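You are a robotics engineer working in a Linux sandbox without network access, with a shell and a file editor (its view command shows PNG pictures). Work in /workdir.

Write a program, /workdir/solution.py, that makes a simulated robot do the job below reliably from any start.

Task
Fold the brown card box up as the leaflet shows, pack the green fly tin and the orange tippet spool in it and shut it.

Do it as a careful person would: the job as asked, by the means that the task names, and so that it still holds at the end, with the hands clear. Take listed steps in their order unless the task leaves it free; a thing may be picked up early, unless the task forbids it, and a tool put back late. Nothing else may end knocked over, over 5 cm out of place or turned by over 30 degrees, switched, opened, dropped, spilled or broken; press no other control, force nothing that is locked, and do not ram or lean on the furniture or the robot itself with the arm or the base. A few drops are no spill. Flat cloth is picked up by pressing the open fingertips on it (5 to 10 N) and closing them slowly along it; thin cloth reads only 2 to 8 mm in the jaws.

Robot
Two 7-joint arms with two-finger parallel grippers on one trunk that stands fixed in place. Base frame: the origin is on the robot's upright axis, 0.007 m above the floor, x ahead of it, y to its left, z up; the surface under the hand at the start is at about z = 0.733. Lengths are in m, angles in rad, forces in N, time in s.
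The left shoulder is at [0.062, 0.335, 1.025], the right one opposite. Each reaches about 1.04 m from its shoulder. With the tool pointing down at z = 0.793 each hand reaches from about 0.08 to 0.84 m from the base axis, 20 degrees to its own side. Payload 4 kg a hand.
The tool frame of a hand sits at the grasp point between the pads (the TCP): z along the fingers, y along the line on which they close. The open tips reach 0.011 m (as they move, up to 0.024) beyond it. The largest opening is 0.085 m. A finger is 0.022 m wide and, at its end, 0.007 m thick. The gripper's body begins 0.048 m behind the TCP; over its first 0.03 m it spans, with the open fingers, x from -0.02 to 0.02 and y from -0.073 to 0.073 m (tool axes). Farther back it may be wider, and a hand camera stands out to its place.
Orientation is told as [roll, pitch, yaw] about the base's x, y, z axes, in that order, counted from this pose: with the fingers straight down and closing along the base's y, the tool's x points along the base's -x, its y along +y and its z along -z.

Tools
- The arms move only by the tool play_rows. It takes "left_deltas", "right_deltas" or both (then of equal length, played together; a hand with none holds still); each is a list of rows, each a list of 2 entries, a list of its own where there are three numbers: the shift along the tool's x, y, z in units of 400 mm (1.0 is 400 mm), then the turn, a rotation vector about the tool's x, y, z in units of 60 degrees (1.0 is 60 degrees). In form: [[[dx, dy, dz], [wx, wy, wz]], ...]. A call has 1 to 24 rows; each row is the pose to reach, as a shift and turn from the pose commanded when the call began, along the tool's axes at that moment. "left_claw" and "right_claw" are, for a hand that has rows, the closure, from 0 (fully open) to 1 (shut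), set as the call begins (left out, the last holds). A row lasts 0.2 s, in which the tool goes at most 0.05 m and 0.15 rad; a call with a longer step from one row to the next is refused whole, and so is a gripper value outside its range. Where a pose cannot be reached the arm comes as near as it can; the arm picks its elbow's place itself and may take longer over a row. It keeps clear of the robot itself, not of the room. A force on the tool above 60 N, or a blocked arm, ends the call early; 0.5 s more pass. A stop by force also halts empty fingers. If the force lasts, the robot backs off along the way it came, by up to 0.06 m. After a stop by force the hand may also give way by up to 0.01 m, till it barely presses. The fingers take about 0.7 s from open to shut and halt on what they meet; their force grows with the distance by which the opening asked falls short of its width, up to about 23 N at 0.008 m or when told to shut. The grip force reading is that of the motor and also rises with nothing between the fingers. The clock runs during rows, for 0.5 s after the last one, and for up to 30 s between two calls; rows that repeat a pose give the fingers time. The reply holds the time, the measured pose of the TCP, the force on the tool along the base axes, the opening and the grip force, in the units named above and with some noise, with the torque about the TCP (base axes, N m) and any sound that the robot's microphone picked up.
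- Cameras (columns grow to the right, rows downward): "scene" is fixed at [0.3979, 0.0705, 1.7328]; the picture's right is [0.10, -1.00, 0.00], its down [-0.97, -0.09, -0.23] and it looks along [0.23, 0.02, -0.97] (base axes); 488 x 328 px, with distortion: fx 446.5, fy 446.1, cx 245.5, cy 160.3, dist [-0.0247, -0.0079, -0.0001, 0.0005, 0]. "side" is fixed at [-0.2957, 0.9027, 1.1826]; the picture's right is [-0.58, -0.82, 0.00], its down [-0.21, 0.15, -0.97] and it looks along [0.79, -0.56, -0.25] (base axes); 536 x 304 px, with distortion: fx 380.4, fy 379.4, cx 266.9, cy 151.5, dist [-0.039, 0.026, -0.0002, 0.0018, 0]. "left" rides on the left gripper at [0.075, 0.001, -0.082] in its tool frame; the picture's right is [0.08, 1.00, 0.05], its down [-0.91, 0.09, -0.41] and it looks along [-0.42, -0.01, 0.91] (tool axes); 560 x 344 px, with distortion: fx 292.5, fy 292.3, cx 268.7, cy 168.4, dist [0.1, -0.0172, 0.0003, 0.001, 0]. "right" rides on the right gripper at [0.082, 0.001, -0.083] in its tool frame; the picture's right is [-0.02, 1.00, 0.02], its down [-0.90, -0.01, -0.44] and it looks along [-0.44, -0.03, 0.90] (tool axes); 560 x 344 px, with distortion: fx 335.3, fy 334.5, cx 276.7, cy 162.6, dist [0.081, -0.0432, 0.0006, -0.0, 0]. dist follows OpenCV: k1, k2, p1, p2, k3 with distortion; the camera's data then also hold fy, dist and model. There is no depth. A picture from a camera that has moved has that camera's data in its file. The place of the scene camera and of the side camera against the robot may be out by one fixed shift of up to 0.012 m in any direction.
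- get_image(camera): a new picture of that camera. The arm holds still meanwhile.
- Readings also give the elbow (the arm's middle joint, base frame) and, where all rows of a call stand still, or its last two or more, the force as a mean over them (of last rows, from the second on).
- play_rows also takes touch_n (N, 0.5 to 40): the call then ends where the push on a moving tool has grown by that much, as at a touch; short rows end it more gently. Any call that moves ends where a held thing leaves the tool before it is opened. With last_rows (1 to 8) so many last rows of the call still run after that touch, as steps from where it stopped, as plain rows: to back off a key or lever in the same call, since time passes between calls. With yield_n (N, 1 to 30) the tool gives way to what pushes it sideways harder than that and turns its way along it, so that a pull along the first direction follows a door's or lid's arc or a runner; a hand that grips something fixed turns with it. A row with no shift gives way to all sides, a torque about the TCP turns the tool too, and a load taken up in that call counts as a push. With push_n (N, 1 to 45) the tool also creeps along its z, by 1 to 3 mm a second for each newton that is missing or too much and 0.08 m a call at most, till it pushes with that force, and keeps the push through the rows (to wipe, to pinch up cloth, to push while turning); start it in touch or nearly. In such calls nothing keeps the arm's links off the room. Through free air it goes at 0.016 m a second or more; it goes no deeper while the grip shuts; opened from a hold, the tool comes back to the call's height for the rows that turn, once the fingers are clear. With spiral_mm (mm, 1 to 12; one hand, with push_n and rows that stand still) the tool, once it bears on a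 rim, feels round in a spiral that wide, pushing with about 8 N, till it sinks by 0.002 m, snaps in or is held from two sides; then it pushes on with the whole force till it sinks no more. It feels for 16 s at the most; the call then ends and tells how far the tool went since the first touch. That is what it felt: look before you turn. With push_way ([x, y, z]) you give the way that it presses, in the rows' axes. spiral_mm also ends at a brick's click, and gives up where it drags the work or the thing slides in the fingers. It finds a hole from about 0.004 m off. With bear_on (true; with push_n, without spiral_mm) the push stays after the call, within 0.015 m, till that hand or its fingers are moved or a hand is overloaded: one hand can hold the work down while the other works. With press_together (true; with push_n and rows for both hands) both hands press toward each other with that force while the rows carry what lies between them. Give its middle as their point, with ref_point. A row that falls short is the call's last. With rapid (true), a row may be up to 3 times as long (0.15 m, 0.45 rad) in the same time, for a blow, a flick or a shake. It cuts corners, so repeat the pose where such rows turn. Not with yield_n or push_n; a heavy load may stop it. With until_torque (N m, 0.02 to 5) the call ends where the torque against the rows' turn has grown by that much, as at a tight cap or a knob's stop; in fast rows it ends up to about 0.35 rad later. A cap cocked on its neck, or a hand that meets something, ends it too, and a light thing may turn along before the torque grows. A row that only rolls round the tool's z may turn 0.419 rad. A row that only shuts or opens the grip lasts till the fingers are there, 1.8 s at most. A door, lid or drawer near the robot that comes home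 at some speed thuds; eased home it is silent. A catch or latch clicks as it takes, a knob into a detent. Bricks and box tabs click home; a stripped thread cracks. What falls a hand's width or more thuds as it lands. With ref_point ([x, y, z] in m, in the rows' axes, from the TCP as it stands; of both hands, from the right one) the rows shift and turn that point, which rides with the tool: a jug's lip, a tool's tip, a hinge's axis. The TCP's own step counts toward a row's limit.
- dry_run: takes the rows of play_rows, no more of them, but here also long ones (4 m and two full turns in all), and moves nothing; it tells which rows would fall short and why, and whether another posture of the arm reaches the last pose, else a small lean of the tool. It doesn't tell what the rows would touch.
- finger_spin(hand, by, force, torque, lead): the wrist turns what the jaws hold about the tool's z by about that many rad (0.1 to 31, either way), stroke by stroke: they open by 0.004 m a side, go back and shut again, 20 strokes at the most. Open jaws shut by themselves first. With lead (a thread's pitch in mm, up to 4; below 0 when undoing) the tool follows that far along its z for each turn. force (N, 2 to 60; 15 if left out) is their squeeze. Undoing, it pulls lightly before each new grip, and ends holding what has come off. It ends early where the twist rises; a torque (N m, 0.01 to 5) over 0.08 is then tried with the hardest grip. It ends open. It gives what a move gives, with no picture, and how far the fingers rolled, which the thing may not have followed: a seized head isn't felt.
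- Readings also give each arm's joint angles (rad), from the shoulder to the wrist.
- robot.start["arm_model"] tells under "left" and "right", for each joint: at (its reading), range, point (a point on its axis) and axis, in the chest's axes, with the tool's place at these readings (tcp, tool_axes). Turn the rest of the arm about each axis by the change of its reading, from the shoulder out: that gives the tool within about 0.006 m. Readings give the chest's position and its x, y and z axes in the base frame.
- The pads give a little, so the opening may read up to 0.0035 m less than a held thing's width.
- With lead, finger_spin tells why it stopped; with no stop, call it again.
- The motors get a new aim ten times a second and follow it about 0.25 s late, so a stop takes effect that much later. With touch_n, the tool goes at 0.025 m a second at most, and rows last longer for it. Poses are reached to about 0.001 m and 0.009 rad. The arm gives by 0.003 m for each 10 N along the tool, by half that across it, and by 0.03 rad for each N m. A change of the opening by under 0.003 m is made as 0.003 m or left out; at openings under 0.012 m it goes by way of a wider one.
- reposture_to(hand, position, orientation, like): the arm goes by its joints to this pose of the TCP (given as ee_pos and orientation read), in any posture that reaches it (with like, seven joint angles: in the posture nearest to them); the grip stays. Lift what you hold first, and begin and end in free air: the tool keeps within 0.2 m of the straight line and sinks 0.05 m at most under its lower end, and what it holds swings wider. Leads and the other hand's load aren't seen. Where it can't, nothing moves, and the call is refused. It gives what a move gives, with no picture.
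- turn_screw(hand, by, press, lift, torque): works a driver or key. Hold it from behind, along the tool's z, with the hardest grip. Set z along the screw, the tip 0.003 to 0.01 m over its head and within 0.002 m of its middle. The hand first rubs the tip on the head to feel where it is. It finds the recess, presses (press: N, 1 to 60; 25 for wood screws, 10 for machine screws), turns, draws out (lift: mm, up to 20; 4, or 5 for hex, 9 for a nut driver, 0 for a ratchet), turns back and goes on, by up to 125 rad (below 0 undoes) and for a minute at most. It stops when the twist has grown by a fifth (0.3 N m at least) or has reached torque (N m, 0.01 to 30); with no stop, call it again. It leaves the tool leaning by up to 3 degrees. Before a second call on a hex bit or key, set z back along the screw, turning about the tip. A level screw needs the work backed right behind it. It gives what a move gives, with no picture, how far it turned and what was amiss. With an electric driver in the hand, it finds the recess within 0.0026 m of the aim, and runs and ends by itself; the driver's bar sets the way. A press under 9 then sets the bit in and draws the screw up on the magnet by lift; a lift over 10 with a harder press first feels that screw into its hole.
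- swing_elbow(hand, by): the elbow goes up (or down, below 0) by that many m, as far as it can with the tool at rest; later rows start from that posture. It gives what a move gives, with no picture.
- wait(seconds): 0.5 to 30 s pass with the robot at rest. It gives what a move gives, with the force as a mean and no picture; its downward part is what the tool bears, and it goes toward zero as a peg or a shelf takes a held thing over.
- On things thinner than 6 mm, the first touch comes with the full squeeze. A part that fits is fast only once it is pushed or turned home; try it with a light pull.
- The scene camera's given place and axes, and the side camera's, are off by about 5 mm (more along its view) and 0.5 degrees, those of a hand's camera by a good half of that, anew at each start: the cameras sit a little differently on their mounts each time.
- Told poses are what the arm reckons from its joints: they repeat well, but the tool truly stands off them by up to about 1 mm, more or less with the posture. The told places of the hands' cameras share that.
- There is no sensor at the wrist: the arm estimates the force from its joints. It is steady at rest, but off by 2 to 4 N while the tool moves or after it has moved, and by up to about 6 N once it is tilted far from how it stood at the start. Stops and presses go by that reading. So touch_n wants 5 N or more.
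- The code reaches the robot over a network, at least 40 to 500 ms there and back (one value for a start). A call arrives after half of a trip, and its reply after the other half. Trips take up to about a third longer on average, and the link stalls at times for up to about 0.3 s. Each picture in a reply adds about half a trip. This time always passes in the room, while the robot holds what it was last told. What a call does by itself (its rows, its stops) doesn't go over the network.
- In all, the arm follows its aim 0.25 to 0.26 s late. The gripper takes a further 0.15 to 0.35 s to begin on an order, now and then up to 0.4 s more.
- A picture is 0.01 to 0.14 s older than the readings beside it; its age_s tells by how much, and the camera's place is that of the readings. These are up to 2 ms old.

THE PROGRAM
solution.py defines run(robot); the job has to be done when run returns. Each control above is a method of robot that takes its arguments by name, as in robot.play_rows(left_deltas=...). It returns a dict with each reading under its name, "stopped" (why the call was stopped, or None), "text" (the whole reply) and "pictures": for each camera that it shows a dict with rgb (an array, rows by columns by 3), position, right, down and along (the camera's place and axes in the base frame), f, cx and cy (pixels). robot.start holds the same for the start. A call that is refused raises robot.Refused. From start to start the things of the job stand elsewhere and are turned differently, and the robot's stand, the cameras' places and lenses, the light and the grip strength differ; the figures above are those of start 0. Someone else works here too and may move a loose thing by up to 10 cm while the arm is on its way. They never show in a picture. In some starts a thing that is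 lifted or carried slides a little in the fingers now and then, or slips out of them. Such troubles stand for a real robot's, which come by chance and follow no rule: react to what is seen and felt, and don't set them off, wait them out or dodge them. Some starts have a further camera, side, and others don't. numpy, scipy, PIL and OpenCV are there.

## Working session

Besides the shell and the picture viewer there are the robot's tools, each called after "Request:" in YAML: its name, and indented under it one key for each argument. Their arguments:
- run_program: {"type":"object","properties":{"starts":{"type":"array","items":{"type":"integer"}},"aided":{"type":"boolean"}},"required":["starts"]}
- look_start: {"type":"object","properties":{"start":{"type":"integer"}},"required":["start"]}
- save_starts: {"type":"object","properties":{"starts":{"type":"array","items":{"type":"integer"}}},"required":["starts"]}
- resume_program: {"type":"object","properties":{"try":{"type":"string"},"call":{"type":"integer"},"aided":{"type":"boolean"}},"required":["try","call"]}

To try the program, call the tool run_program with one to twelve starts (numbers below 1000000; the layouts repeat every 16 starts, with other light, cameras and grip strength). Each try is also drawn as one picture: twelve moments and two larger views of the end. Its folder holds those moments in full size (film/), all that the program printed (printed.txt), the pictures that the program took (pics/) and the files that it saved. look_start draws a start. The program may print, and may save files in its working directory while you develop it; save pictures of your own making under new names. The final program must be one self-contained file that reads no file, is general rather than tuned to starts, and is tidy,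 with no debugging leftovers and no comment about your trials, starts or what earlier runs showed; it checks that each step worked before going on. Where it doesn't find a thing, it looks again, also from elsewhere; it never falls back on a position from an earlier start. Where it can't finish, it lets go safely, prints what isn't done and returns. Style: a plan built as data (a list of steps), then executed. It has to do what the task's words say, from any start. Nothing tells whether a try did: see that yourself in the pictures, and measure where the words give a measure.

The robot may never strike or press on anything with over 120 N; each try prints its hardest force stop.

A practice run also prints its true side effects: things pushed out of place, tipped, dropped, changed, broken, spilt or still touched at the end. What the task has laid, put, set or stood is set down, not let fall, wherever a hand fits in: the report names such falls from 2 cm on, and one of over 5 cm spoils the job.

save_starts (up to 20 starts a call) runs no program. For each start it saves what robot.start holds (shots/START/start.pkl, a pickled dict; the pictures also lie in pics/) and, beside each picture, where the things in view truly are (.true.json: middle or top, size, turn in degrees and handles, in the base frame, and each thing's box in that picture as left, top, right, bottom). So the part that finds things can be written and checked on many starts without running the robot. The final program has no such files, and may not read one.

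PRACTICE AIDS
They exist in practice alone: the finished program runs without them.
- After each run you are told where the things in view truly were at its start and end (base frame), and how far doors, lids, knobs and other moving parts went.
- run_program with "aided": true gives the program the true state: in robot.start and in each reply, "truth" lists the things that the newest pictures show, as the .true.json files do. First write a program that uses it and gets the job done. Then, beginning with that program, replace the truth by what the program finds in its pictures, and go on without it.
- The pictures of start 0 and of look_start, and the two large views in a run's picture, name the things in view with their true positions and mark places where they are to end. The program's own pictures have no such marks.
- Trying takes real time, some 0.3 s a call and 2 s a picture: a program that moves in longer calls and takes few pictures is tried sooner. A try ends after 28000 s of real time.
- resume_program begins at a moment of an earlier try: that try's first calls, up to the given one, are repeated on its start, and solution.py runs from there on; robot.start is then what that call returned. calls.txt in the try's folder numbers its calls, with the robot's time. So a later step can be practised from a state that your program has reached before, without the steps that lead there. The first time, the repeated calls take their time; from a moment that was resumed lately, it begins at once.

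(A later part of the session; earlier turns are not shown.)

```bash
cd /workdir && ls && wc -l s2/*.py solution.py && cmp solution.py final_076.py
```

```text
B
F
L
S
V
__pycache__
cam.py
cmpr.py
cmpv.py
e1.py
ends.py
ex.py
fake.py
final_054.py
final_057.py
final_060.py
final_066.py
final_076.py
fitk.py
ft.py
fuzz.py
fuzz2.py
hk.py
lib0.py
lint.py
mk.py
mont.py
pics
rp.py
runs
s2
s2_042
s2_046
s2_048
s2_052
s2_066
s2_073
s2_076
shots
solution.py
src
st.py
start0
sub.py
t.py
tr.py
tr2.py
tt.py
v
vt.py
    79 s2/a_geom.py
   180 s2/b_arms.py
   109 s2/c_box.py
   207 s2/d_see.py
   167 s2/e_table.py
   200 s2/f_hands.py
   569 s2/g_job.py
    55 s2/h_plan.py
   147 s2/z_dev.py
  1566 solution.py
  3279 total
```

```bash
cd /workdir && cat s2/g_job.py
```

```text
# ---------------------------------------------------------------- the job

TABLE_GUESS = 0.74
PRESSED_TIP_HEIGHT = 6.4
HAND_CAMERA_SLACK = vec(2, 2, 2, 0.25, 0.25, 0.25, 1)
CAMERA_SLACK = {"left": HAND_CAMERA_SLACK, "right": HAND_CAMERA_SLACK, "scene": vec(8, 8, 10, 0.6, 0.6, 0.6, 1)}
VIEWPOINTS = {"tray": [(-100, 120, 10), (100, 120, 10)], "ends": [(-100, 120, 10), (190, 120, 10)],
              "lid": [(-100, 120, 10), (240, 120, 10)], "open": [(-100, 120, 10), (130, 205, 10)],
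              "shut": [(-110, 130, 35), (110, 130, 35)]}


def on_back(angle, along, off=-CARD / 2):
    """(y, z) of a point so far along the straight back wall and lid at this angle, and so far off their middle."""
    return 64 + along * cos(angle) - off * sin(angle), CARD / 2 + along * sin(angle) + off * cos(angle)


class Job(Hands):
    """What is known of the box and the things, and the ways to look at them and work on them."""

    def __init__(self, robot):
        super().__init__(robot, Frame(vec(0.5, 0, TABLE_GUESS), -90))
        self.robot = robot
        self.fixes = {camera: np.zeros(7) for camera in CAMERA_SLACK}
        self.angles = dict.fromkeys(PANELS, 0.0)
        self.seen, self.edge, self.obstacles, self.work_place = {}, None, None, None
        self.surveyed, self.placed, self.held = False, False, None

    # Looking

    def view(self, camera):
        picture = self.robot.get_image(camera=camera)["pictures"][camera]
        return View(camera, picture, self.fixes[camera], self.arms.balls())

    def adopt(self, box):
        self.frame, self.angles = box.frame, box.angles

    def clear_view(self):
        """Takes both arms out to the sides, high over the table."""
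        for hand, side in HANDS.items():
            place = vec(0.45 - 0.06 * self.attempt, side * (0.48 + 0.05 * self.attempt), self.frame.origin[2] + 0.3)
            self.arms.reposture(hand, (place, axes_from(vec(0, -0.1 * side, -1), vec(0, side, 0))))
        return self.view("scene")

    def overviews(self):
        """Pictures of the whole table, from overhead and from each hand high over its side, in changing order."""
        scene = self.clear_view()
        if self.attempt < 2:
            yield scene
        for aside, (hand, side) in product((0.55, 0.32), HANDS.items()):
            place = vec(0.55, side * (aside - 0.04 * self.attempt), self.frame.origin[2] + 0.3)
            self.arms.reposture(hand, (place, axes_from(vec(0, 0.15 * side, -1), vec(0, side, 0))))
            yield self.view(hand)
        yield scene

    def stand_back(self, viewpoint):
        """Lifts both hands to where their cameras see the box from its two ends."""
        rise, across = {}, {}
        for end, (y, z, lean) in zip((FRONT, BACK), VIEWPOINTS[viewpoint]):
            here, attitude = self.aimed(end)
            retreat = attitude[:, 2] / attitude[2, 2] * [1, 0.6, 1]
            rise[end] = [self.within_reach(end, Leg(here + retreat * max(z - 20 - here[2], 0), attitude, 200))]
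            across[end] = [Leg(vec(0, y, z), leaning(end, lean), 240)]
        try:
            self.move({end: rise[end] + across[end] for end in rise}, {FRONT: 0, BACK: 0})
        except Hitch:
            with suppress(Hitch):
                self.move(across)
        for end, ((tip, attitude, _),) in across.items():
            if self.hand(end) in self.arms.adrift:
                self.arms.reposture(self.hand(end), self.pose(end, tip, attitude))

    def look(self, viewpoint, expected):
        """Finds the box anew, and the angles of the panels that were worked on; if need be from overhead first."""
        box = Box(self.frame, self.angles).folded(expected)
        for lost, enough in ((False, 0.85), (True, 0.77)):
            if lost:
                scene = self.clear_view()
                box = fit_box(search_table(box, scene, range(-45, 46, 3)), [scene], {})
                self.frame = box.frame
            self.stand_back(viewpoint)
            views = [self.view(hand) for hand in HANDS]
            for view in views:
                view.keep_to_table(self.edge)
            found = track_box(box, views, list(expected))
            if outline_share(found, views) > enough:
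                return self.adopt(found)
        raise Hitch("the box is not in sight")

    def folded(self, viewpoint, limits):
        """Whether these panels stand within these angles."""
        self.look(viewpoint, {name: np.mean(span) for name, span in limits.items()})
        return all(low <= self.angles[name] <= high for name, (low, high) in limits.items())

    def locked(self):
        """Whether the front stands as a double wall whose tabs were heard to click."""
        upright = self.folded("ends", {"front wall": (74, 104), "inner wall": (60, 120), "wall top": (60, 120)})
        if upright:
            self.angles.update(dict.fromkeys(families(["front wall", "near side", "far side"]), 89.0))
        return upright and self.arms.clicks > 0

    def is_shut(self):
        """Whether the lid lies flush, as it does only while its tucked flap holds it."""
        tucked = self.angles["flap"] > 80
        return self.folded("shut" if tucked else "open", {"back wall": (78, 98), "lid": (84, 100)}) and tucked

    def survey(self):
        """Finds the blank, feels the table's height and sets the cameras right against the blank's outline."""
        self.fixes = {camera: np.zeros(7) for camera in CAMERA_SLACK}
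        scene = self.clear_view()
        box = fit_box(search_table(Box(self.frame, {}), scene, range(0, 360, 3)), [scene], {})
        if outline_share(box, [scene]) < 0.6:
            raise Hitch("the blank is not in sight")
        middle = box.frame.place((0, 50, 0))
        middle[0] = min(middle[0], 0.56)
        self.frame = Frame(middle, 90 * np.sign(box.frame.axes[1, 1]))

        def views_from(near, apart, height, turn, lean):
            ways = {end: vec(sin(turn), end * cos(turn), 0) for end in (FRONT, BACK)}
            self.move({end: self.over(end, vec(near, end * apart, height), axes_from(-UP - way * tan(lean), way))
                       for end, way in ways.items()}, {FRONT: 0, BACK: 0})
            return [self.view(hand) for hand in HANDS]

        views = views_from(60, 150, 150, 28, 0) + views_from(0, 180, 150, 5, -12) + views_from(-20, 130, 130, -35, 12)
        box = fit_box(box, views, {}, 10, (40, 30, 20, 12, 8, 5))
        self.frame = Frame(vec(*middle[:2], box.frame.origin[2]), self.frame.heading)
        self.go(BACK, *self.pressing(BACK, self.frame.local(box.frame.place((0, 30, 0)))))
        if self.force(BACK)[2] < 5:
            raise Hitch("the table is not where it was seen")
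        height = self.frame.place(self.tip(BACK) - PRESSED_TIP_HEIGHT * UP)[2]
        self.go(BACK, *self.letting_go(BACK))
        box = Box(Frame(vec(*box.frame.origin[:2], height), box.frame.heading), {})
        self.adopt(fit_box(box, views + [scene], CAMERA_SLACK, 0, (16, 12, 8, 6, 5, 4, 4)))
        self.edge = table_edge(scene, height)
        self.seen = {name: first_sighting([scene] + views, name, height) for name in THINGS}
        self.obstacles = clutter(scene, Box(self.frame, {}), self.edge, self.sightings())
        self.surveyed = outline_share(Box(self.frame, {}), views) > 0.75

    def blank_found(self):
        return self.surveyed

    def sightings(self):
        return [sighting for sighting in self.seen.values() if sighting]

    # Making room

    def lay_ready(self):
        """Chooses the place for folding, sets aside what is in the way and slides the blank there."""
        shoulders = {hand: model.shoulder for hand, model in self.arms.model.items()}
        path = work_path(self.frame, self.edge, self.obstacles, self.sightings(), shoulders)
        self.work_place = path[-1]
        for name, sighting in self.seen.items():
            if sighting and in_the_way(sighting, path):
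                self.set_aside(name, path)
        self.slide(path)

    def slide(self, path):
        """Slides the box under both hands' fingertips, which go a little farther as the card lags behind them."""
        self.frame = path[-1]
        tracks = {end: self.drag_track(end, path) for end in (FRONT, BACK)}
        self.move({end: self.pressing(end, track[0], depth=8) for end, track in tracks.items()}, {FRONT: 0, BACK: 0})
        goals = {end: self.tip(end) + 1.1 * (track[-1] - track[0]) for end, track in tracks.items()}
        self.move({end: [self.shifted(end, spot - track[0], 60) for spot in track] for end, track in tracks.items()})
        self.move({end: [self.shifted(end, (goal - self.tip(end)) * [1.5, 1.5, 0], 30)] for end, goal in goals.items()})

    def drag_track(self, end, path):
        """The way of a spot far out on this end of the blank that stays over the table and within reach."""
        def flaws(spot):
            return sum(self.edge.local(place)[0] > -45
                       or not self.reachable(end, self.frame.local(place) + 50 * UP, leaning(end, 25))
                       for place in (frame.place(spot) for frame in path[::6]))

        rows = {FRONT: (0,) if self.angles["front wall"] else (-150, -90, -30), BACK: (205, 150, 90)}[end]
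        spot = min(((x, y, 0) for y in rows for x in (0, 40, -40)), key=flaws)
        return [self.frame.local(frame.place(spot)) for frame in path]

    def displacement(self):
        ends = [(0, -120, 0), (0, 230, 0)]
        return np.abs((self.work_place.local(self.frame.place(ends)) - ends) * [1, 0.7, 0]).max()

    def lies_ready(self):
        self.look("ends", {})
        self.placed = self.work_place is not None and self.displacement() < 12 + 4 * self.attempt
        return self.placed

    def keep_in_place(self):
        """Slides the box back if it has wandered off, as long as its lid lies flat to be pressed on."""
        for _ in range(2):
            if self.placed and self.angles["back wall"] < 5 and self.displacement() > 20:
                self.slide(drag_path(self.frame, self.work_place, 0))
                self.let_go()
                self.look("ends", {})

    def set_aside(self, name, path):
        """Puts a thing down at the nearest free spot in easy reach that the blank's path leaves alone."""
        end = self.pick(name)
        sighting, shoulder = self.seen[name], self.arms.model[self.hand(end)].shoulder
        others = np.array([*self.obstacles, *(other.middle for other in self.sightings() if other is not sighting)])

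        def cost(spot):
            gaps = [1000 * np.linalg.norm(others - point, axis=1).min() - radius_of(sighting)
                    for point in np.linspace(sighting.middle, spot, 6)]
            excess = vec(50 - gaps[-1], min(gaps[0], 30) - min(gaps), self.edge.local(spot)[0] + 70,
                         5 * (1000 * np.linalg.norm((spot - shoulder)[:2]) - 700))
            return (1000 * np.linalg.norm(spot - sighting.middle) + 10 * np.maximum(excess, 0).sum()
                    + 1000 * in_the_way(sighting._replace(middle=spot), path, 60))

        steps = np.arange(-0.24, 0.25, 0.02)
        spot = min((sighting.middle + vec(x, y, 0) for x in steps for y in steps), key=cost)
        self.carry(end, self.shifted(end, self.frame.local(spot) - self.frame.local(sighting.middle), 120))
        self.set_down(end, name, 0)

    # Folding

    def hook_push(self):
        return min(16 + 3 * self.attempt, 22)

    def fold_side(self, name):
        """Folds a side so far over that it springs back to upright."""
        out = PANELS[name].out
        fold = Fold(PANELS[name].hinge + vec(0, 12, 0), out, 55.3, leaning(BACK, 20, 5.2 * out[0]), 72)
        self.hold(FRONT, vec(0, -15, 0) - 45 * out)
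        if self.angles[name] < 60:
            self.lift_edge(BACK, fold, self.angles[name], 65, self.hook_push())
        else:
            astride = fold.hinge + out * fold.length * cos(self.angles[name]) + 40 * UP
            self.go(BACK, *self.over(BACK, astride, fold.attitude), opening=30)
        self.crease(BACK, fold._replace(opening=30), 147.5 + 0.5 * out[0] + 0.7 * self.attempt, 8)

    def fold_ear(self, name):
        """Sweeps the ear round while the holding hand backs its side up, then pinches it till the crease sets."""
        end, side = int(PANELS[name].out[1]), PANELS[PANELS[name].parent].out[0]
        gap = 23 - 4 * self.attempt

        def leg(inward, outward, opening, height=23, sideways=0):
            """Places the inner finger's pad so far in from the side and out from the ear's crease."""
            tip = vec(side * (91.5 - inward + opening / 2), end * (71.6 + outward), height)
            return Leg(tip, leaning(end, 12, side * sideways), 70 if height < 50 else 150)

        self.go(end, Leg(vec(side * 60, end * 130, 100), leaning(end, 12), 240), opening=52)
        self.hold(-end, (side * 54, -end * 30), 20)
        splay = min(self.angles[name], -10)
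        behind = leg(60 * sin(splay) - 26, 44 * cos(1.3 * splay), 52, sideways=-4)
        strokes = [[(44 * sin(splay) - 10, 44 * cos(1.3 * splay)), (-12, 43), (6, 42)], [(19, 36), (27, 26)],
                   [(32, 10), (34, -12), (36, -35)]]
        self.go(end, *self.over(end, behind.tip, behind.attitude, 85))
        for stroke in strokes:
            self.go(end, *[leg(*place, 52) for place in stroke])
        self.go(end, leg(gap - 2.5, -35, gap), opening=gap)
        self.arms.wait(6)
        self.go(end, *[leg(gap - 2.5, -35, gap)] * 2, leg(34, -33, 38), leg(32, -10, 38), leg(26, 10, 38),
                leg(22, 14, 38, 85), opening=38)

    def raise_front(self):
        """Lifts the inner wall's edge, grips that wall and carries the front wall up by it."""
        def leg(y, z, lean, ahead=0, speed=60):
            return midway(FRONT, y, z, lean, speed, ahead, lengthwise)

        def carried(wall, lean):
            return leg(-64 - 58.6 * cos(wall) - 24 * sin(lean), 1.5 + 58.6 * sin(wall) + 24 * cos(lean), lean, 0, 50)

        fold = Fold(vec(0, -122, 0), vec(0, -1, 0), 56.5, lengthwise(FRONT, 5), 60)
        self.go(FRONT, leg(-160, 110, 4, 0, 200), opening=fold.opening)
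        self.hold(BACK, (0, -5))
        self.hook(FRONT, fold, 0, 50, self.hook_push() - 2)
        self.go(FRONT, leg(-186, self.aimed(FRONT)[0][2], 4, -30))
        self.follow(BACK)
        self.go(FRONT, leg(-192, 30, 40, -30, 100), leg(-186, 7, 40, -30), leg(-166, 7, 40, -30))
        self.go(FRONT, *[leg(-158, 16, 40, -13)] * 4, opening=26)
        self.go(FRONT, carried(4, 42))
        self.grip_card(FRONT)
        for wall, lean in [(20, 32), (40, 22), (60, 12), (85, 4)]:
            self.go(FRONT, carried(wall, lean))
        self.arms.wait(4)
        self.go(FRONT, carried(58, 10))
        self.grip(FRONT, 46)
        self.go(FRONT, leg(-112, 125, 10, 0, 150))

    def grip_card(self, end):
        self.grip(end, 0)
        if not 1.2 < self.width(end) < 9:
            raise Hitch("the card is not between the fingers")

    def roll_inner_wall(self):
        """Rolls the inner wall over the ears, pressing close to its crease."""
< truncated lines 287-288 >
... 30), (-56, 82, 28), (-36, 74, 22)]:
            self.go(FRONT, midway(FRONT, *place, 50))
        for place in [(-47, 65, 20), (-53, 60, 18), (-55, 53, 16), (-54, 46, 14), (-51, 41, 12), (-47, 36, 8),
                      (-44, 31, 3), (-43, 25, 0)]:
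            self.go(FRONT, midway(FRONT, *place, 40, -11))

    def draw_tabs(self):
        """Draws the inner wall's foot to the slots while the holding hand pulls the other way."""
        def draw(*place):
            self.move({FRONT: [midway(FRONT, *place, 40, -11)] * 2, BACK: [self.shifted(BACK, vec(0, 2, -0.5), 20)]})

        self.bear({BACK: vec(np.nan, np.nan, 40)}, 1)
        for place in [(-39, 12, -2), (-36, 5, -2), (-46, 5, -2)]:
            self.go(FRONT, midway(FRONT, *place, 40, -11))
        for place in [(-54, 6, -3), (-60, 7, -5), (-66, 9, -8), (-70, 11, -8), (-74, 12, -8)]:
            draw(*place)
        draw(self.slid(BACK)[1] - 71 - 3 * self.attempt, 12, -8)
        self.move({FRONT: [midway(FRONT, -55, 11, -8, 40, -11), midway(FRONT, -45, 12, -2, 40, -11)],
                   BACK: [self.shifted(BACK, vec(0, -12, 8), 15)]})
        self.go(FRONT, midway(FRONT, -40, 40, 0, 80, -11), midway(FRONT, -45, 72, 5, 80, -11))

    def press_tabs(self):
        """Presses along the inner wall's top, a little farther out where the fingers slide past it."""
        y = -50
        for x in (0, 0, -48, 48):
            above = Leg(vec(x, y, 70), leaning(FRONT, 5), 100)
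            press = Leg(vec(x, y, 43 - 4 * self.attempt), above.attitude, 15)
            self.go(FRONT, *self.over(FRONT, above.tip, above.attitude, 70), press)
            self.arms.wait(2)
            if self.force(FRONT)[2] < 10:
                y -= 4
            self.go(FRONT, above)
            if self.arms.clicks >= 2:
                return

    def lock_inner_wall(self):
        """Brings the tabs into their slots and presses the wall's top till they click."""
        self.go(FRONT, midway(FRONT, -190, 120, 25, 240))
        self.hold(BACK, (0, 52))
        if self.angles["front wall"] < 74:
            self.roll_inner_wall()
        else:
            self.go(FRONT, midway(FRONT, -45, 90, 5, 150, -11), midway(FRONT, -39, 40, 0, 60, -11))
        self.draw_tabs()
        self.follow(BACK)
        self.press_tabs()

    def fold_wing(self, name):
        out = PANELS[name].out
        fold = Fold(PANELS[name].hinge + vec(0, 198, 0), out, 46, leaning(BACK, 22), 0)
        self.go(BACK, Leg(vec(140 * out[0], 240, 90), fold.attitude, 240))
        self.hold(FRONT, (-25 * out[0], 170), 15)
        self.get_behind(BACK, fold, self.angles[name], self.hook_push())
        self.crease(BACK, fold, 165 + 4 * self.attempt, 7 + 8 * self.attempt)

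    def fold_flap(self):
        """Folds the flap only a little past square, so that it keeps the spring that holds the lid shut."""
        fold = Fold(PANELS["flap"].hinge, PANELS["flap"].out, 46.2, leaning(BACK, 0), 0)
        self.go(BACK, Leg(vec(0, 290, 100), leaning(BACK, 0), 240))
        self.hold(FRONT, (0, 145), 15)
        self.get_behind(BACK, fold, self.angles["flap"], self.hook_push())
        self.crease(BACK, fold._replace(attitude=leaning(BACK, 3)), 103, 0.5)

    def raise_back(self):
        """Lifts the lid by a wing, gets under it and pushes the back wall upright."""
        slant = self.angles["near wing"] - 92

        def at_wing(angle, off=20, speed=80):
            tip = vec(87 - off * tan(slant), *on_back(angle, 124 + 0.6 * (off - 20), off))
            return Leg(tip, leaning(BACK, 33 - 1.1 * angle, -slant), speed)

        self.hold(FRONT, (-40, 0))
        if self.angles["back wall"] < 14:
            self.go(BACK, *self.over(BACK, *at_wing(0, 60)[:2]), at_wing(0), opening=26)
            self.grip_card(BACK)
            self.go(BACK, *[at_wing(angle) for angle in (10, 20, 30, 40, 50)])
            self.arms.wait(3)
            self.go(BACK, *[at_wing(angle) for angle in (40, 30, 21)])
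            self.grip(BACK, 26)
            self.go(BACK, at_wing(20, 70, 150), midway(BACK, 285, 150, 30, 200))
        self.go(BACK, *self.over(BACK, *midway(BACK, 285, 30, 35)[:2], 140), midway(BACK, 221, 15, 35, 120), opening=0)
        push = [(12, 157, 35), (22, 157, 35), (35, 157, 35), (48, 157, 35), (60, 157, 35), (72, 157, 32),
                (84, 157, 30), (87, 145, 30), (91, 90, 30)]
        legs = [midway(BACK, *on_back(angle, along), lean, 70) for angle, along, lean in push]
        self.go(BACK, *legs)
        self.arms.wait(4)
        self.go(BACK, *[leg._replace(speed=130) for leg in legs[:1:-1]], midway(BACK, 265, 90, 25, 200))

    # Packing

    def reachable(self, end, tip, attitude):
        model, pose = self.arms.model[self.hand(end)], self.pose(end, tip, attitude)
        joints, miss = model.inverse(pose, model.posture(pose))
        return miss < 0.001 and model.margin(joints) > 0.3

    def grasp_attitude(self, end, name):
        """Square to the thing's sides and as upright as the reach to it and into the box allows, or None."""
        sighting = self.seen[name]
        middle, turn = self.frame.local(sighting.middle), (0, 40, -40)[self.attempt]
        way = vec(sin(turn), cos(turn), 0) if THINGS[name].round else sighting.way @ self.frame.axes
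        ways = sorted([way, -way], key=lambda way: -end * way[1]) + [vec(-1, 0, 0)] * THINGS[name].round
        stops = [middle, middle + 60 * UP, 0.85 * middle + 85 * UP]
        for lean in (0, -10, 10, -20) + (20,) * (end == FRONT):
            if lean < 0 and self.placed and not self.reachable(end, vec(-26, 5, 85), leaning(end, lean)):
                continue
            for way in ways:
                attitude = axes_from(-UP - way * tan(lean), way)
                if all(self.reachable(end, tip, attitude) for tip in stops):
                    return attitude
        return None

    def search(self, end, name, level):
        """Looks for a thing under the hand, if need be also from higher up and from either side."""
        self.seen[name] = find_thing(self.view(self.hand(end)), name, level)
        for shift in (vec(50, 0, 70), vec(-70, 15 * end, 20)):
            if not self.seen[name]:
                self.go(end, self.within_reach(end, self.shifted(end, shift, 150)))
                self.seen[name] = find_thing(self.view(self.hand(end)), name, level)
        return self.seen[name]

    def travel_height(self):
        return 200 if self.angles["back wall"] > 10 else 110

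    def draw_near(self, end, name, travel):
        """Slides a thing that lies too far out for a grip toward the shoulder, under the shut fingertips."""
        middle = self.frame.local(self.seen[name].middle)
        home = (self.frame.local(self.arms.model[self.hand(end)].shoulder) - middle) * [1, 1, 0]
        pull = 40 * unit(home)
        if np.linalg.norm(home) < 680 or self.edge.local(self.frame.place(middle + pull))[0] > -45:
            raise Hitch(f"the {name} is out of reach")
        attitude = axes_from(-UP - unit(home) * tan(30), vec(0, end, 0))
        tip = middle + THING_HEIGHT * UP - corner(attitude, -UP)
        self.go(end, *self.over(end, tip + 10 * UP, attitude, max(travel, 60)), opening=0)
        self.go(end, Leg(tip - 8 * UP, attitude, 20), Leg(tip + pull - 8 * UP, attitude, 40))
        self.go(end, *self.letting_go(end))
        self.go(end, self.shifted(end, 40 * UP, 100))
        self.seen[name] = self.seen[name]._replace(middle=self.frame.place(middle + pull))

    def get_over(self, end, name):
        """Follows a thing with the open hand till it is seen right below; gives its place and the hand's attitude."""
        before, travel = vec(np.inf, 0, 0), self.travel_height()
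        for _ in range(8):
            middle, attitude = self.frame.local(self.seen[name].middle), self.grasp_attitude(end, name)
            if attitude is None:
                self.draw_near(end, name, travel)
            elif np.linalg.norm(middle - before) < 6:
                return middle, attitude
            else:
                self.go(end, *self.over(end, middle + 60 * UP, attitude, travel), opening=85)
                if not self.search(end, name, self.frame.origin[2]):
                    break
            before, travel = middle, 0
        raise Hitch(f"the {name} is not where it was")

    def pick(self, name):
        """Takes a thing with the hand on its side, after a close look, and lifts it a little."""
        self.seen[name] = self.seen[name] or first_sighting(self.overviews(), name, self.frame.origin[2])
        if not self.seen[name]:
            raise Hitch(f"the {name} is not in sight")
        end = BACK if self.frame.local(self.seen[name].middle)[1] > 50 else FRONT
        travel = self.travel_height()
        self.go(-end, *self.over(-end, vec(0, 50 - end * 230, travel), leaning(-end, 10), travel))
        middle, attitude = self.get_over(end, name)
        sighting = self.seen[name]
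        advance = attitude[:, 2] * (tip_reach(sighting.width) - tip_reach(85))
        tip = middle + UP * (2 - corner(attitude, -UP)[2]) - advance
        self.go(end, Leg(tip + 20 * UP, attitude, 80))
        self.go(end, Leg(tip, attitude, 25), touch_n=10)
        self.grip(end, 0)
        if abs(self.width(end) - sighting.width) > 9:
            raise Hitch(f"the {name} is not in the fingers")
        self.arms.opening[self.hand(end)], self.held = self.width(end), (end, name, middle, attitude)
        self.carry(end, self.shifted(end, 10 * UP, 40))
        return end

    def carry(self, end, *legs):
        self.go(end, *legs)
        if self.width(end) < self.arms.opening[self.hand(end)] - 8:
            raise Hitch("the thing has slipped out of the fingers")

    def set_down(self, end, name, level):
        tip, attitude = self.aimed(end)
        low = vec(*tip[:2], level + 1.5 - corner(attitude, -UP)[2])
        self.carry(end, Leg(low + 8 * UP, attitude, 70), Leg(low, attitude, 20))
        self.grip(end, self.width(end) + 9)
        self.held = None
        self.seen[name] = self.seen[name]._replace(middle=self.frame.place(vec(*tip[:2], 0)))
        self.go(end, self.shifted(end, 25 * UP, 50), self.within_reach(end, self.shifted(end, 85 * UP, 150)))

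    def pack(self, name, across):
        """Sets a thing down on the floor, so far from the box's middle plane."""
        end = self.pick(name)
        (x, y, _), attitude = self.aimed(end)
        level = leaning(end, -np.degrees(np.arcsin(attitude[2, 0])))
        if end == BACK:
            way = [Leg(vec(-175, along, 120), leaning(BACK, 15, 12), 130) for along in (max(y - 80, 240), 50)]
        else:
            way = [Leg(vec(0.85 * x, 0.85 * y, 85), attitude, 130)]
        self.carry(end, Leg(vec(x, y, 30), attitude, 80), *way, Leg(vec(across, 5, 85), level, 130))
        self.set_down(end, name, CARD)

    def nudge_tin(self):
        """Pushes the tin toward the far side, to leave room for the spool and the fingers."""
        if not self.seen["tin"]:
            raise Hitch("the tin is not in sight")
        x, y, _ = self.frame.local(self.seen["tin"].middle)
        upright = leaning(FRONT, 0)
        start, stop = vec(x + self.seen["tin"].width / 2 + 24, y, 7), vec(-9, y, 7)
        self.grip(FRONT, 0)
        self.go(FRONT, *self.over(FRONT, start, upright))
        self.go(FRONT, Leg(stop, upright, 25), Leg(stop, upright, 25), Leg(stop + vec(8, 0, 0), upright, 40))

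    def lies_inside(self, name, low, high):
        self.look("open", {})
        self.go(FRONT, Leg(vec(0, 10, 110), leaning(FRONT, 0), 200), opening=85)
        if not self.search(FRONT, name, self.frame.origin[2] + CARD / 1000):
            return False
        x, y, _ = self.frame.local(self.seen[name].middle)
        return low <= x <= high and abs(y - 3) < 25

    # Shutting

    def shut(self):
        """One hand tips the lid over and spans its back edge; the other tucks the flap in and presses it home."""
        def pushing(y, z, speed):
            return midway(BACK, y, z, 32, speed, 50, lengthwise)

        def spanning(y, z, lean):
            return midway(BACK, y, z, lean, 40, -42.5, lengthwise)

        wall = self.angles["back wall"]
        behind = on_back(wall - 8, 157)
        self.move({FRONT: self.over(FRONT, *midway(FRONT, -76, 53, 33)[:2]) + [midway(FRONT, -65, 53, 33, 30)],
                   BACK: [pushing(260, 200, 200), pushing(260, behind[1], 200), pushing(*behind, 120)]},
                  {FRONT: 0, BACK: 85})
        self.go(BACK, *[pushing(*on_back(angle, 155), 90) for angle in np.linspace(wall, 84, 4)])
        for angle in (0, 20, 40, 55):
            along = 90 - angle / 4
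            self.go(BACK, pushing(62 - along * sin(angle) + 1.5 * cos(angle),
                                  56.7 + along * cos(angle) + 1.5 * sin(angle), 60))
        self.go(BACK, spanning(74, 52, 32), spanning(66, 51, 32))
        self.go(FRONT, midway(FRONT, -100, 55, 33, 100), midway(FRONT, -105, 120, 20, 120),
                midway(FRONT, -74, 109, 15, 100))
        tuck = [((-68, 99), (66, 51, 32)), ((-60, 92), (65, 51, 32)), ((-52, 86), (64, 50, 32)),
                ((-44, 81), (63, 49, 32)), ((-44, 73), (63, 46, 31)), ((-46, 66), (63, 44, 28)),
                ((-53, 66), (63, 43, 24)), ((-60, 66), (64, 43, 21))]
        for front, back in tuck:
            self.move({FRONT: [midway(FRONT, *front, 15, 30)], BACK: [spanning(*back)]})
        self.angles["flap"] = 88.0
        self.go(FRONT, midway(FRONT, -66, 68, 15), midway(FRONT, -66, 95, 15, 100), midway(FRONT, -35, 95, 25, 100))
        self.go(FRONT, midway(FRONT, -32, 68, 25, 25))
        self.arms.wait(8)
        self.go(BACK, spanning(75, 50, 24), spanning(190, 130, 25)._replace(speed=150))

    # Ending a step

    def put_back(self):
        """Sets what a hand still holds down where it was taken."""
        end, name, middle, attitude = self.held
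        self.held = self.seen[name] = None
        self.arms.wait(1)
        if self.width(end) > 10:
            with suppress(Hitch):
                self.go(end, *self.over(end, middle + 25 * UP, attitude, self.travel_height()))
            with suppress(Hitch):
                self.go(end, self.shifted(end, -self.tip(end)[2] * UP, 25), touch_n=8)

    def break_off(self):
        """Frees the hands after a hitch: parted fingers open and draw back while shut ones keep the card down."""
        if self.held:
            self.put_back()
        for end in (FRONT, BACK):
            attitude, opening = self.aimed(end)[1], min(self.width(end) + 22, 85)
            away = Leg(self.tip(end) - 70 * attitude[:, 2], attitude, 60)
            for _ in range(3):
                if self.width(end) > 1.2 and self.tip(end)[2] < min(away.tip[2] - 5, 130):
                    with suppress(Hitch):
                        self.grip(end, opening)
                        self.go(end, away)

    def let_go(self):
        self.move({end: self.letting_go(end) for end in (FRONT, BACK)})
```

```bash
cd /workdir && sed -n 280,296p s2/g_job.py; cat s2/f_hands.py s2/h_plan.py
```

```text
    def grip_card(self, end):
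        self.grip(end, 0)
        if not 1.2 < self.width(end) < 9:
            raise Hitch("the card is not between the fingers")

    def roll_inner_wall(self):
        """Rolls the inner wall over the ears, pressing close to its crease."""
        self.go(FRONT, midway(FRONT, -180, 60, 30, 150), midway(FRONT, -145, 60, 30, 100))
        for place in [(-105, 74, 30), (-80, 84, 30), (-56, 82, 28), (-36, 74, 22)]:
            self.go(FRONT, midway(FRONT, *place, 50))
        for place in [(-47, 65, 20), (-53, 60, 18), (-55, 53, 16), (-54, 46, 14), (-51, 41, 12), (-47, 36, 8),
                      (-44, 31, 3), (-43, 25, 0)]:
            self.go(FRONT, midway(FRONT, *place, 40, -11))

    def draw_tabs(self):
        """Draws the inner wall's foot to the slots while the holding hand pulls the other way."""
        def draw(*place):


# ---------------------------------------------------------------- the hands, in the box's frame

Leg = namedtuple("Leg", "tip attitude speed")
Fold = namedtuple("Fold", "hinge out length attitude opening")


def leaning(end, lean, sideways=0.0):
    """A hand that closes across the box, its body and camera toward its own end."""
    return axes_from(vec(-tan(sideways), -end * tan(lean), -1), vec(0, end, 0))


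def lengthwise(end, lean):
    """A hand that closes along the box, leaning toward its own end, its camera away from the robot."""
    return axes_from(leaning(end, lean)[:, 2], vec(-1, 0, 0))


def corner(attitude, way):
    """From the middle of the shut fingertips to their outermost corner or edge along `way`."""
    x, y = attitude[:, 0], attitude[:, 1]
    return 11 * x * np.sign(round(x @ way, 3)) + 7.5 * y * np.sign(round(y @ way, 3))


def low_corner(attitude, out, opening):
    """From the middle of the fingertips to the low corner that pushes against `out`; a pad's, if open."""
    if not opening:
        return corner(attitude, -UP - 0.05 * out)
    x, y = attitude[:, 0], attitude[:, 1]
    return 11 * x * np.sign(round(-x[2], 3)) + opening / 2 * y * np.sign(y @ out)


def midway(end, y, z, lean, speed=60, ahead=11, attitude=leaning):
    """A leg in the box's middle plane for the point `ahead` of the fingertips' middle, seen from their end."""
    return Leg(vec(0, y + end * ahead * cos(lean), z - ahead * sin(lean)), attitude(end, lean), speed)


class Hands:
    """Moves the middles of the fingertips along legs that are given in a frame on the table."""

    def __init__(self, robot, frame):
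        self.arms, self.frame = Arms(robot), frame
        self.held_at, self.attempt = None, 0

    def hand(self, end):
        return hands_for(self.frame)[end]

    def pose(self, end, tip, attitude):
        tool = axes_from(self.frame.axes @ attitude[:, 2], self.frame.axes @ attitude[:, 0])
        return self.frame.place(tip) - tool[:, 2] * tip_reach(self.arms.opening[self.hand(end)]) / 1000, tool

    def stance(self, end, position, tool):
        reach = tip_reach(self.arms.opening[self.hand(end)]) / 1000
        local = self.frame.axes.T @ tool
        return self.frame.local(position + tool[:, 2] * reach), axes_from(local[:, 2], local[:, 0])

    def tip(self, end):
        return self.stance(end, *self.arms.pose(self.hand(end)))[0]

    def aimed(self, end):
        return self.stance(end, *self.arms.aim[self.hand(end)])

    def force(self, end):
        return self.frame.axes.T @ self.arms.force(self.hand(end))

    def width(self, end):
        return self.arms.width(self.hand(end))

    def shifted(self, end, shift, speed):
        tip, attitude = self.aimed(end)
        return Leg(tip + shift, attitude, speed)

    def within_reach(self, end, leg):
        """A leg through free air, ending as much nearer to the shoulder as the arm's length demands."""
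        shift = self.arms.model[self.hand(end)].shortfall(*self.pose(end, leg.tip, leg.attitude))
        return leg._replace(tip=leg.tip + 1000 * shift @ self.frame.axes)

    def over(self, end, tip, attitude, height=90):
        """Legs up, across and down to a place."""
        here, now = self.aimed(end)
        up = [Leg(vec(*here[:2], height), now, 200)] if here[2] < height - 5 else []
        across = Leg(vec(*tip[:2], max(height, tip[2])), attitude, 240)
        return [self.within_reach(end, leg) for leg in (*up, across)] + [Leg(tip, attitude, 160)]

    def move(self, legs, openings=None, **options):
        """Moves one or both hands along their legs, at the legs' speeds in mm/s."""
        openings = {self.hand(end): opening for end, opening in (openings or {}).items()}
        self.arms.opening.update(openings)
        rows = {}
        for end in legs:
            hand = self.hand(end)
            poses = [self.arms.aim[hand]]
            for tip, attitude, speed in legs[end]:
                for stage in self.arms.model[hand].stages(poses[-1], self.pose(end, tip, attitude)):
                    poses += between(poses[-1], stage, min(0.048, speed * 0.0002))
            rows[hand] = poses[1:]
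        self.arms.play(rows, openings, **options)

    def go(self, end, *legs, opening=None, **options):
        self.move({end: legs}, None if opening is None else {end: opening}, **options)

    def grip(self, end, opening):
        hand = self.hand(end)
        self.arms.opening[hand] = opening
        self.arms.play({hand: [self.arms.aim[hand]]}, {hand: opening})

    def bear(self, wanted, tries=3):
        """Shifts the hands' aims until they feel these forces (NaN: any)."""
        for _ in range(tries):
            excess = {end: np.nan_to_num(self.force(end) - force) for end, force in wanted.items()}
            if max(np.abs(force).max() for force in excess.values()) < 2.0:
                return
            self.move({end: [self.shifted(end, np.clip(force * [0.65, 0.75, 0.5], -9, 9), 25)] * 2
                       for end, force in excess.items()})

    def pressing(self, end, spot, lean=25, depth=11):
        """Legs that press shut fingers on card that lies flat."""
        attitude = leaning(end, lean)
        tip = vec(*spot[:2], CARD) - corner(attitude, -UP)
        return self.over(end, tip + 8 * UP, attitude) + [Leg(tip + depth * vec(0.2, 0, -1), attitude, 30)]

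    def hold(self, end, spot, lean=25):
        """Holds the box down at this spot."""
        self.go(end, *self.pressing(end, spot, lean), opening=0)
        if self.force(end)[2] < 6 or self.tip(end)[2] > 12:
            raise Hitch("the holding fingers are not on flat card")
        self.held_at = self.tip(end)
        self.bear({end: vec(-3, np.nan, 32)}, 1)
        if self.force(end)[2] < 24:
            self.bear({end: vec(-2, np.nan, 32)}, 1)

    def slid(self, end):
        """How far the card has slid with the holding fingers."""
        return (self.tip(end) - self.held_at) * [1, 1, 0]

    def follow(self, end):
        self.frame = self.frame.moved(self.slid(end))

    def letting_go(self, end):
        """Legs that take the load off a pressing hand without dragging the card."""
        return [Leg(self.tip(end) + lift * UP, self.aimed(end)[1], 60) for lift in (1, 10)]

    def hook(self, end, fold, start, stop, push):
        """Presses a fingertip on a panel's cut edge and carries that round the crease by friction."""
        hinge, out, length, attitude, opening = fold
        edge = (hinge + out * length * cos(start) + UP * max(length * sin(start) - 12, 0)
                - low_corner(attitude, out, opening))
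        if start:
            self.go(end, *self.over(end, edge + 12 * out, attitude, 0), opening=opening)
        else:
            self.go(end, *self.over(end, edge - 12 * out + 12 * UP, attitude, 75),
                    Leg(edge - 12 * out - 1.5 * UP, attitude, 25), opening=opening)
            edge[2] = min(self.tip(end)[2] - CARD - 0.2 + 0.5 * out[0], edge[2]) - 0.8 * self.attempt
            self.go(end, Leg(edge - 12 * out + 7 * UP, attitude, 60), Leg(edge + 6 * out + 7 * UP, attitude, 60),
                    Leg(edge + 6 * out, attitude, 20))
        self.go(end, Leg(edge - 7 * out, attitude, 25))
        unstrained = Leg(*self.aimed(-end), 10)
        self.bear({end: np.where(out == 0, np.nan, push * out), -end: np.where(out == 0, np.nan, -0.7 * push * out)})
        base = self.aimed(end)[0] - length * (out * cos(start) + UP * sin(start))
        arc = [Leg(base + length * (out * cos(angle) + UP * sin(angle)), attitude, 40)
               for angle in np.arange(start + 5, stop + 1, 5)]
        self.go(end, *arc[:4])
        self.go(end, *arc[4:8] or arc[-1:])
        self.move({end: arc[8:] or [self.shifted(end, 8 * out, 40)], -end: [unstrained]})
        self.follow(-end)

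    def lift_edge(self, end, fold, start, stop, push):
        """Raises a panel; a flat one is first lifted a little and let go, to get the finger well under its edge."""
        if start < 8:
            self.hook(end, fold, 0, 40, push)
            self.go(end, self.shifted(end, 26 * fold.out - 22 * UP, 60))
            start = 15
        self.hook(end, fold, min(start, stop - 10), stop, push)

    def get_behind(self, end, fold, start, push):
        """Gets shut fingers behind a panel, which is hooked up first if it lies flat."""
        if start < 25:
            self.hook(end, fold, 0, 60, push)
        else:
            beside = fold.hinge + fold.out * (fold.length + 8) + 10 * UP - low_corner(fold.attitude, fold.out, 0)
            self.go(end, *self.over(end, beside, fold.attitude, 75), opening=0)

    def crease(self, end, fold, angle, dwell):
        """Pushes a raised panel on to this angle and keeps it there while the crease sets."""
        hinge, out, length, attitude, opening = fold
        contact = low_corner(attitude, out, opening) if opening else corner(attitude, -out - 0.05 * UP)
        radii, half = length - vec(8, 10, 12, 14, 14, 14, 14, 14), CARD / 2
        arc = [Leg(hinge + out * (radius * cos(a) + half * sin(a)) + UP * (half + radius * sin(a) - half * cos(a))
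                   - contact, attitude, 70) for radius, a in zip(radii, np.linspace(85, angle, len(radii)))]
        if opening:
            self.grip(end, opening)
        self.go(end, *arc)
        push = UP * cos(angle) - out * sin(angle)
        for _ in range(2):
            self.follow(-end)
            lag = (arc[-1].tip - self.tip(end)) @ push
            self.go(end, self.shifted(end, push * np.clip(1.6 * lag, -2, 10), 40))
        self.arms.wait(dwell)
        self.go(end, *[leg._replace(speed=130) for leg in arc[::-2]],
                Leg(hinge + out * 25 + UP * (length + 14) - contact, attitude, 130))


# ---------------------------------------------------------------- the plan

Step = namedtuple("Step", "goal action check")
EARS = [name for end in ("front", "back") for name in PANELS if name.endswith(end + " ear")]
PLAN = [
    Step("blank found", (Job.survey,), (Job.blank_found,)),
    Step("blank laid ready", (Job.lay_ready,), (Job.lies_ready,)),
    *[Step(side + " side up", (Job.fold_side, side + " side"),
           (Job.folded, "tray",
            {side + " side": (84.5, 100), side + " front ear": (-50, 50), side + " back ear": (-50, 50)}))
      for side in ("near", "far")],
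    *[Step(name + " in", (Job.fold_ear, name), (Job.folded, "tray", {name: (66, 110)})) for name in EARS],
    Step("front wall up", (Job.raise_front,),
         (Job.folded, "tray", {"front wall": (22, 68), "inner wall": (-25, 55), "wall top": (-35, 45)})),
    Step("inner wall locked", (Job.lock_inner_wall,), (Job.locked,)),
    *[Step(name + " up", (Job.fold_wing, name), (Job.folded, "lid", {name: (88, 106)}))
      for name in ("far wing", "near wing")],
    Step("flap up", (Job.fold_flap,), (Job.folded, "lid", {"flap": (35, 80)})),
    Step("back wall up", (Job.raise_back,), (Job.folded, "open", {"back wall": (25, 65), "lid": (-20, 20)})),
    Step("tin packed", (Job.pack, "tin", -26), (Job.lies_inside, "tin", -60, 10)),
    Step("tin moved up", (Job.nudge_tin,), (Job.lies_inside, "tin", -60, -40)),
    Step("spool packed", (Job.pack, "spool", 27), (Job.lies_inside, "spool", -55, 55)),
    Step("lid shut", (Job.shut,), (Job.is_shut,)),
]
ATTEMPTS = (0, 1, 2, 1, 2)


def carry_out(job, step):
    """Tries a step until its check says that it worked; a higher attempt is made with more force."""
    def succeeds(method, *arguments):
        try:
            return method(job, *arguments) in (None, True)
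        except (Hitch, job.robot.Refused, ValueError, cv2.error) as trouble:
            print(f"{step.goal}: {trouble}")
            return False

    for job.attempt in ATTEMPTS:
        succeeds(Job.keep_in_place)
        if not succeeds(*step.action):
            succeeds(Job.break_off)
        succeeds(Job.let_go)
        if succeeds(*step.check):
            return True
    return False


def run(robot):
    job = Job(robot)
    for index, step in enumerate(PLAN):
        if not carry_out(job, step):
            print("Not done: " + ", ".join(rest.goal for rest in PLAN[index:]))
            return
    print("The box is folded, packed and shut.")
```

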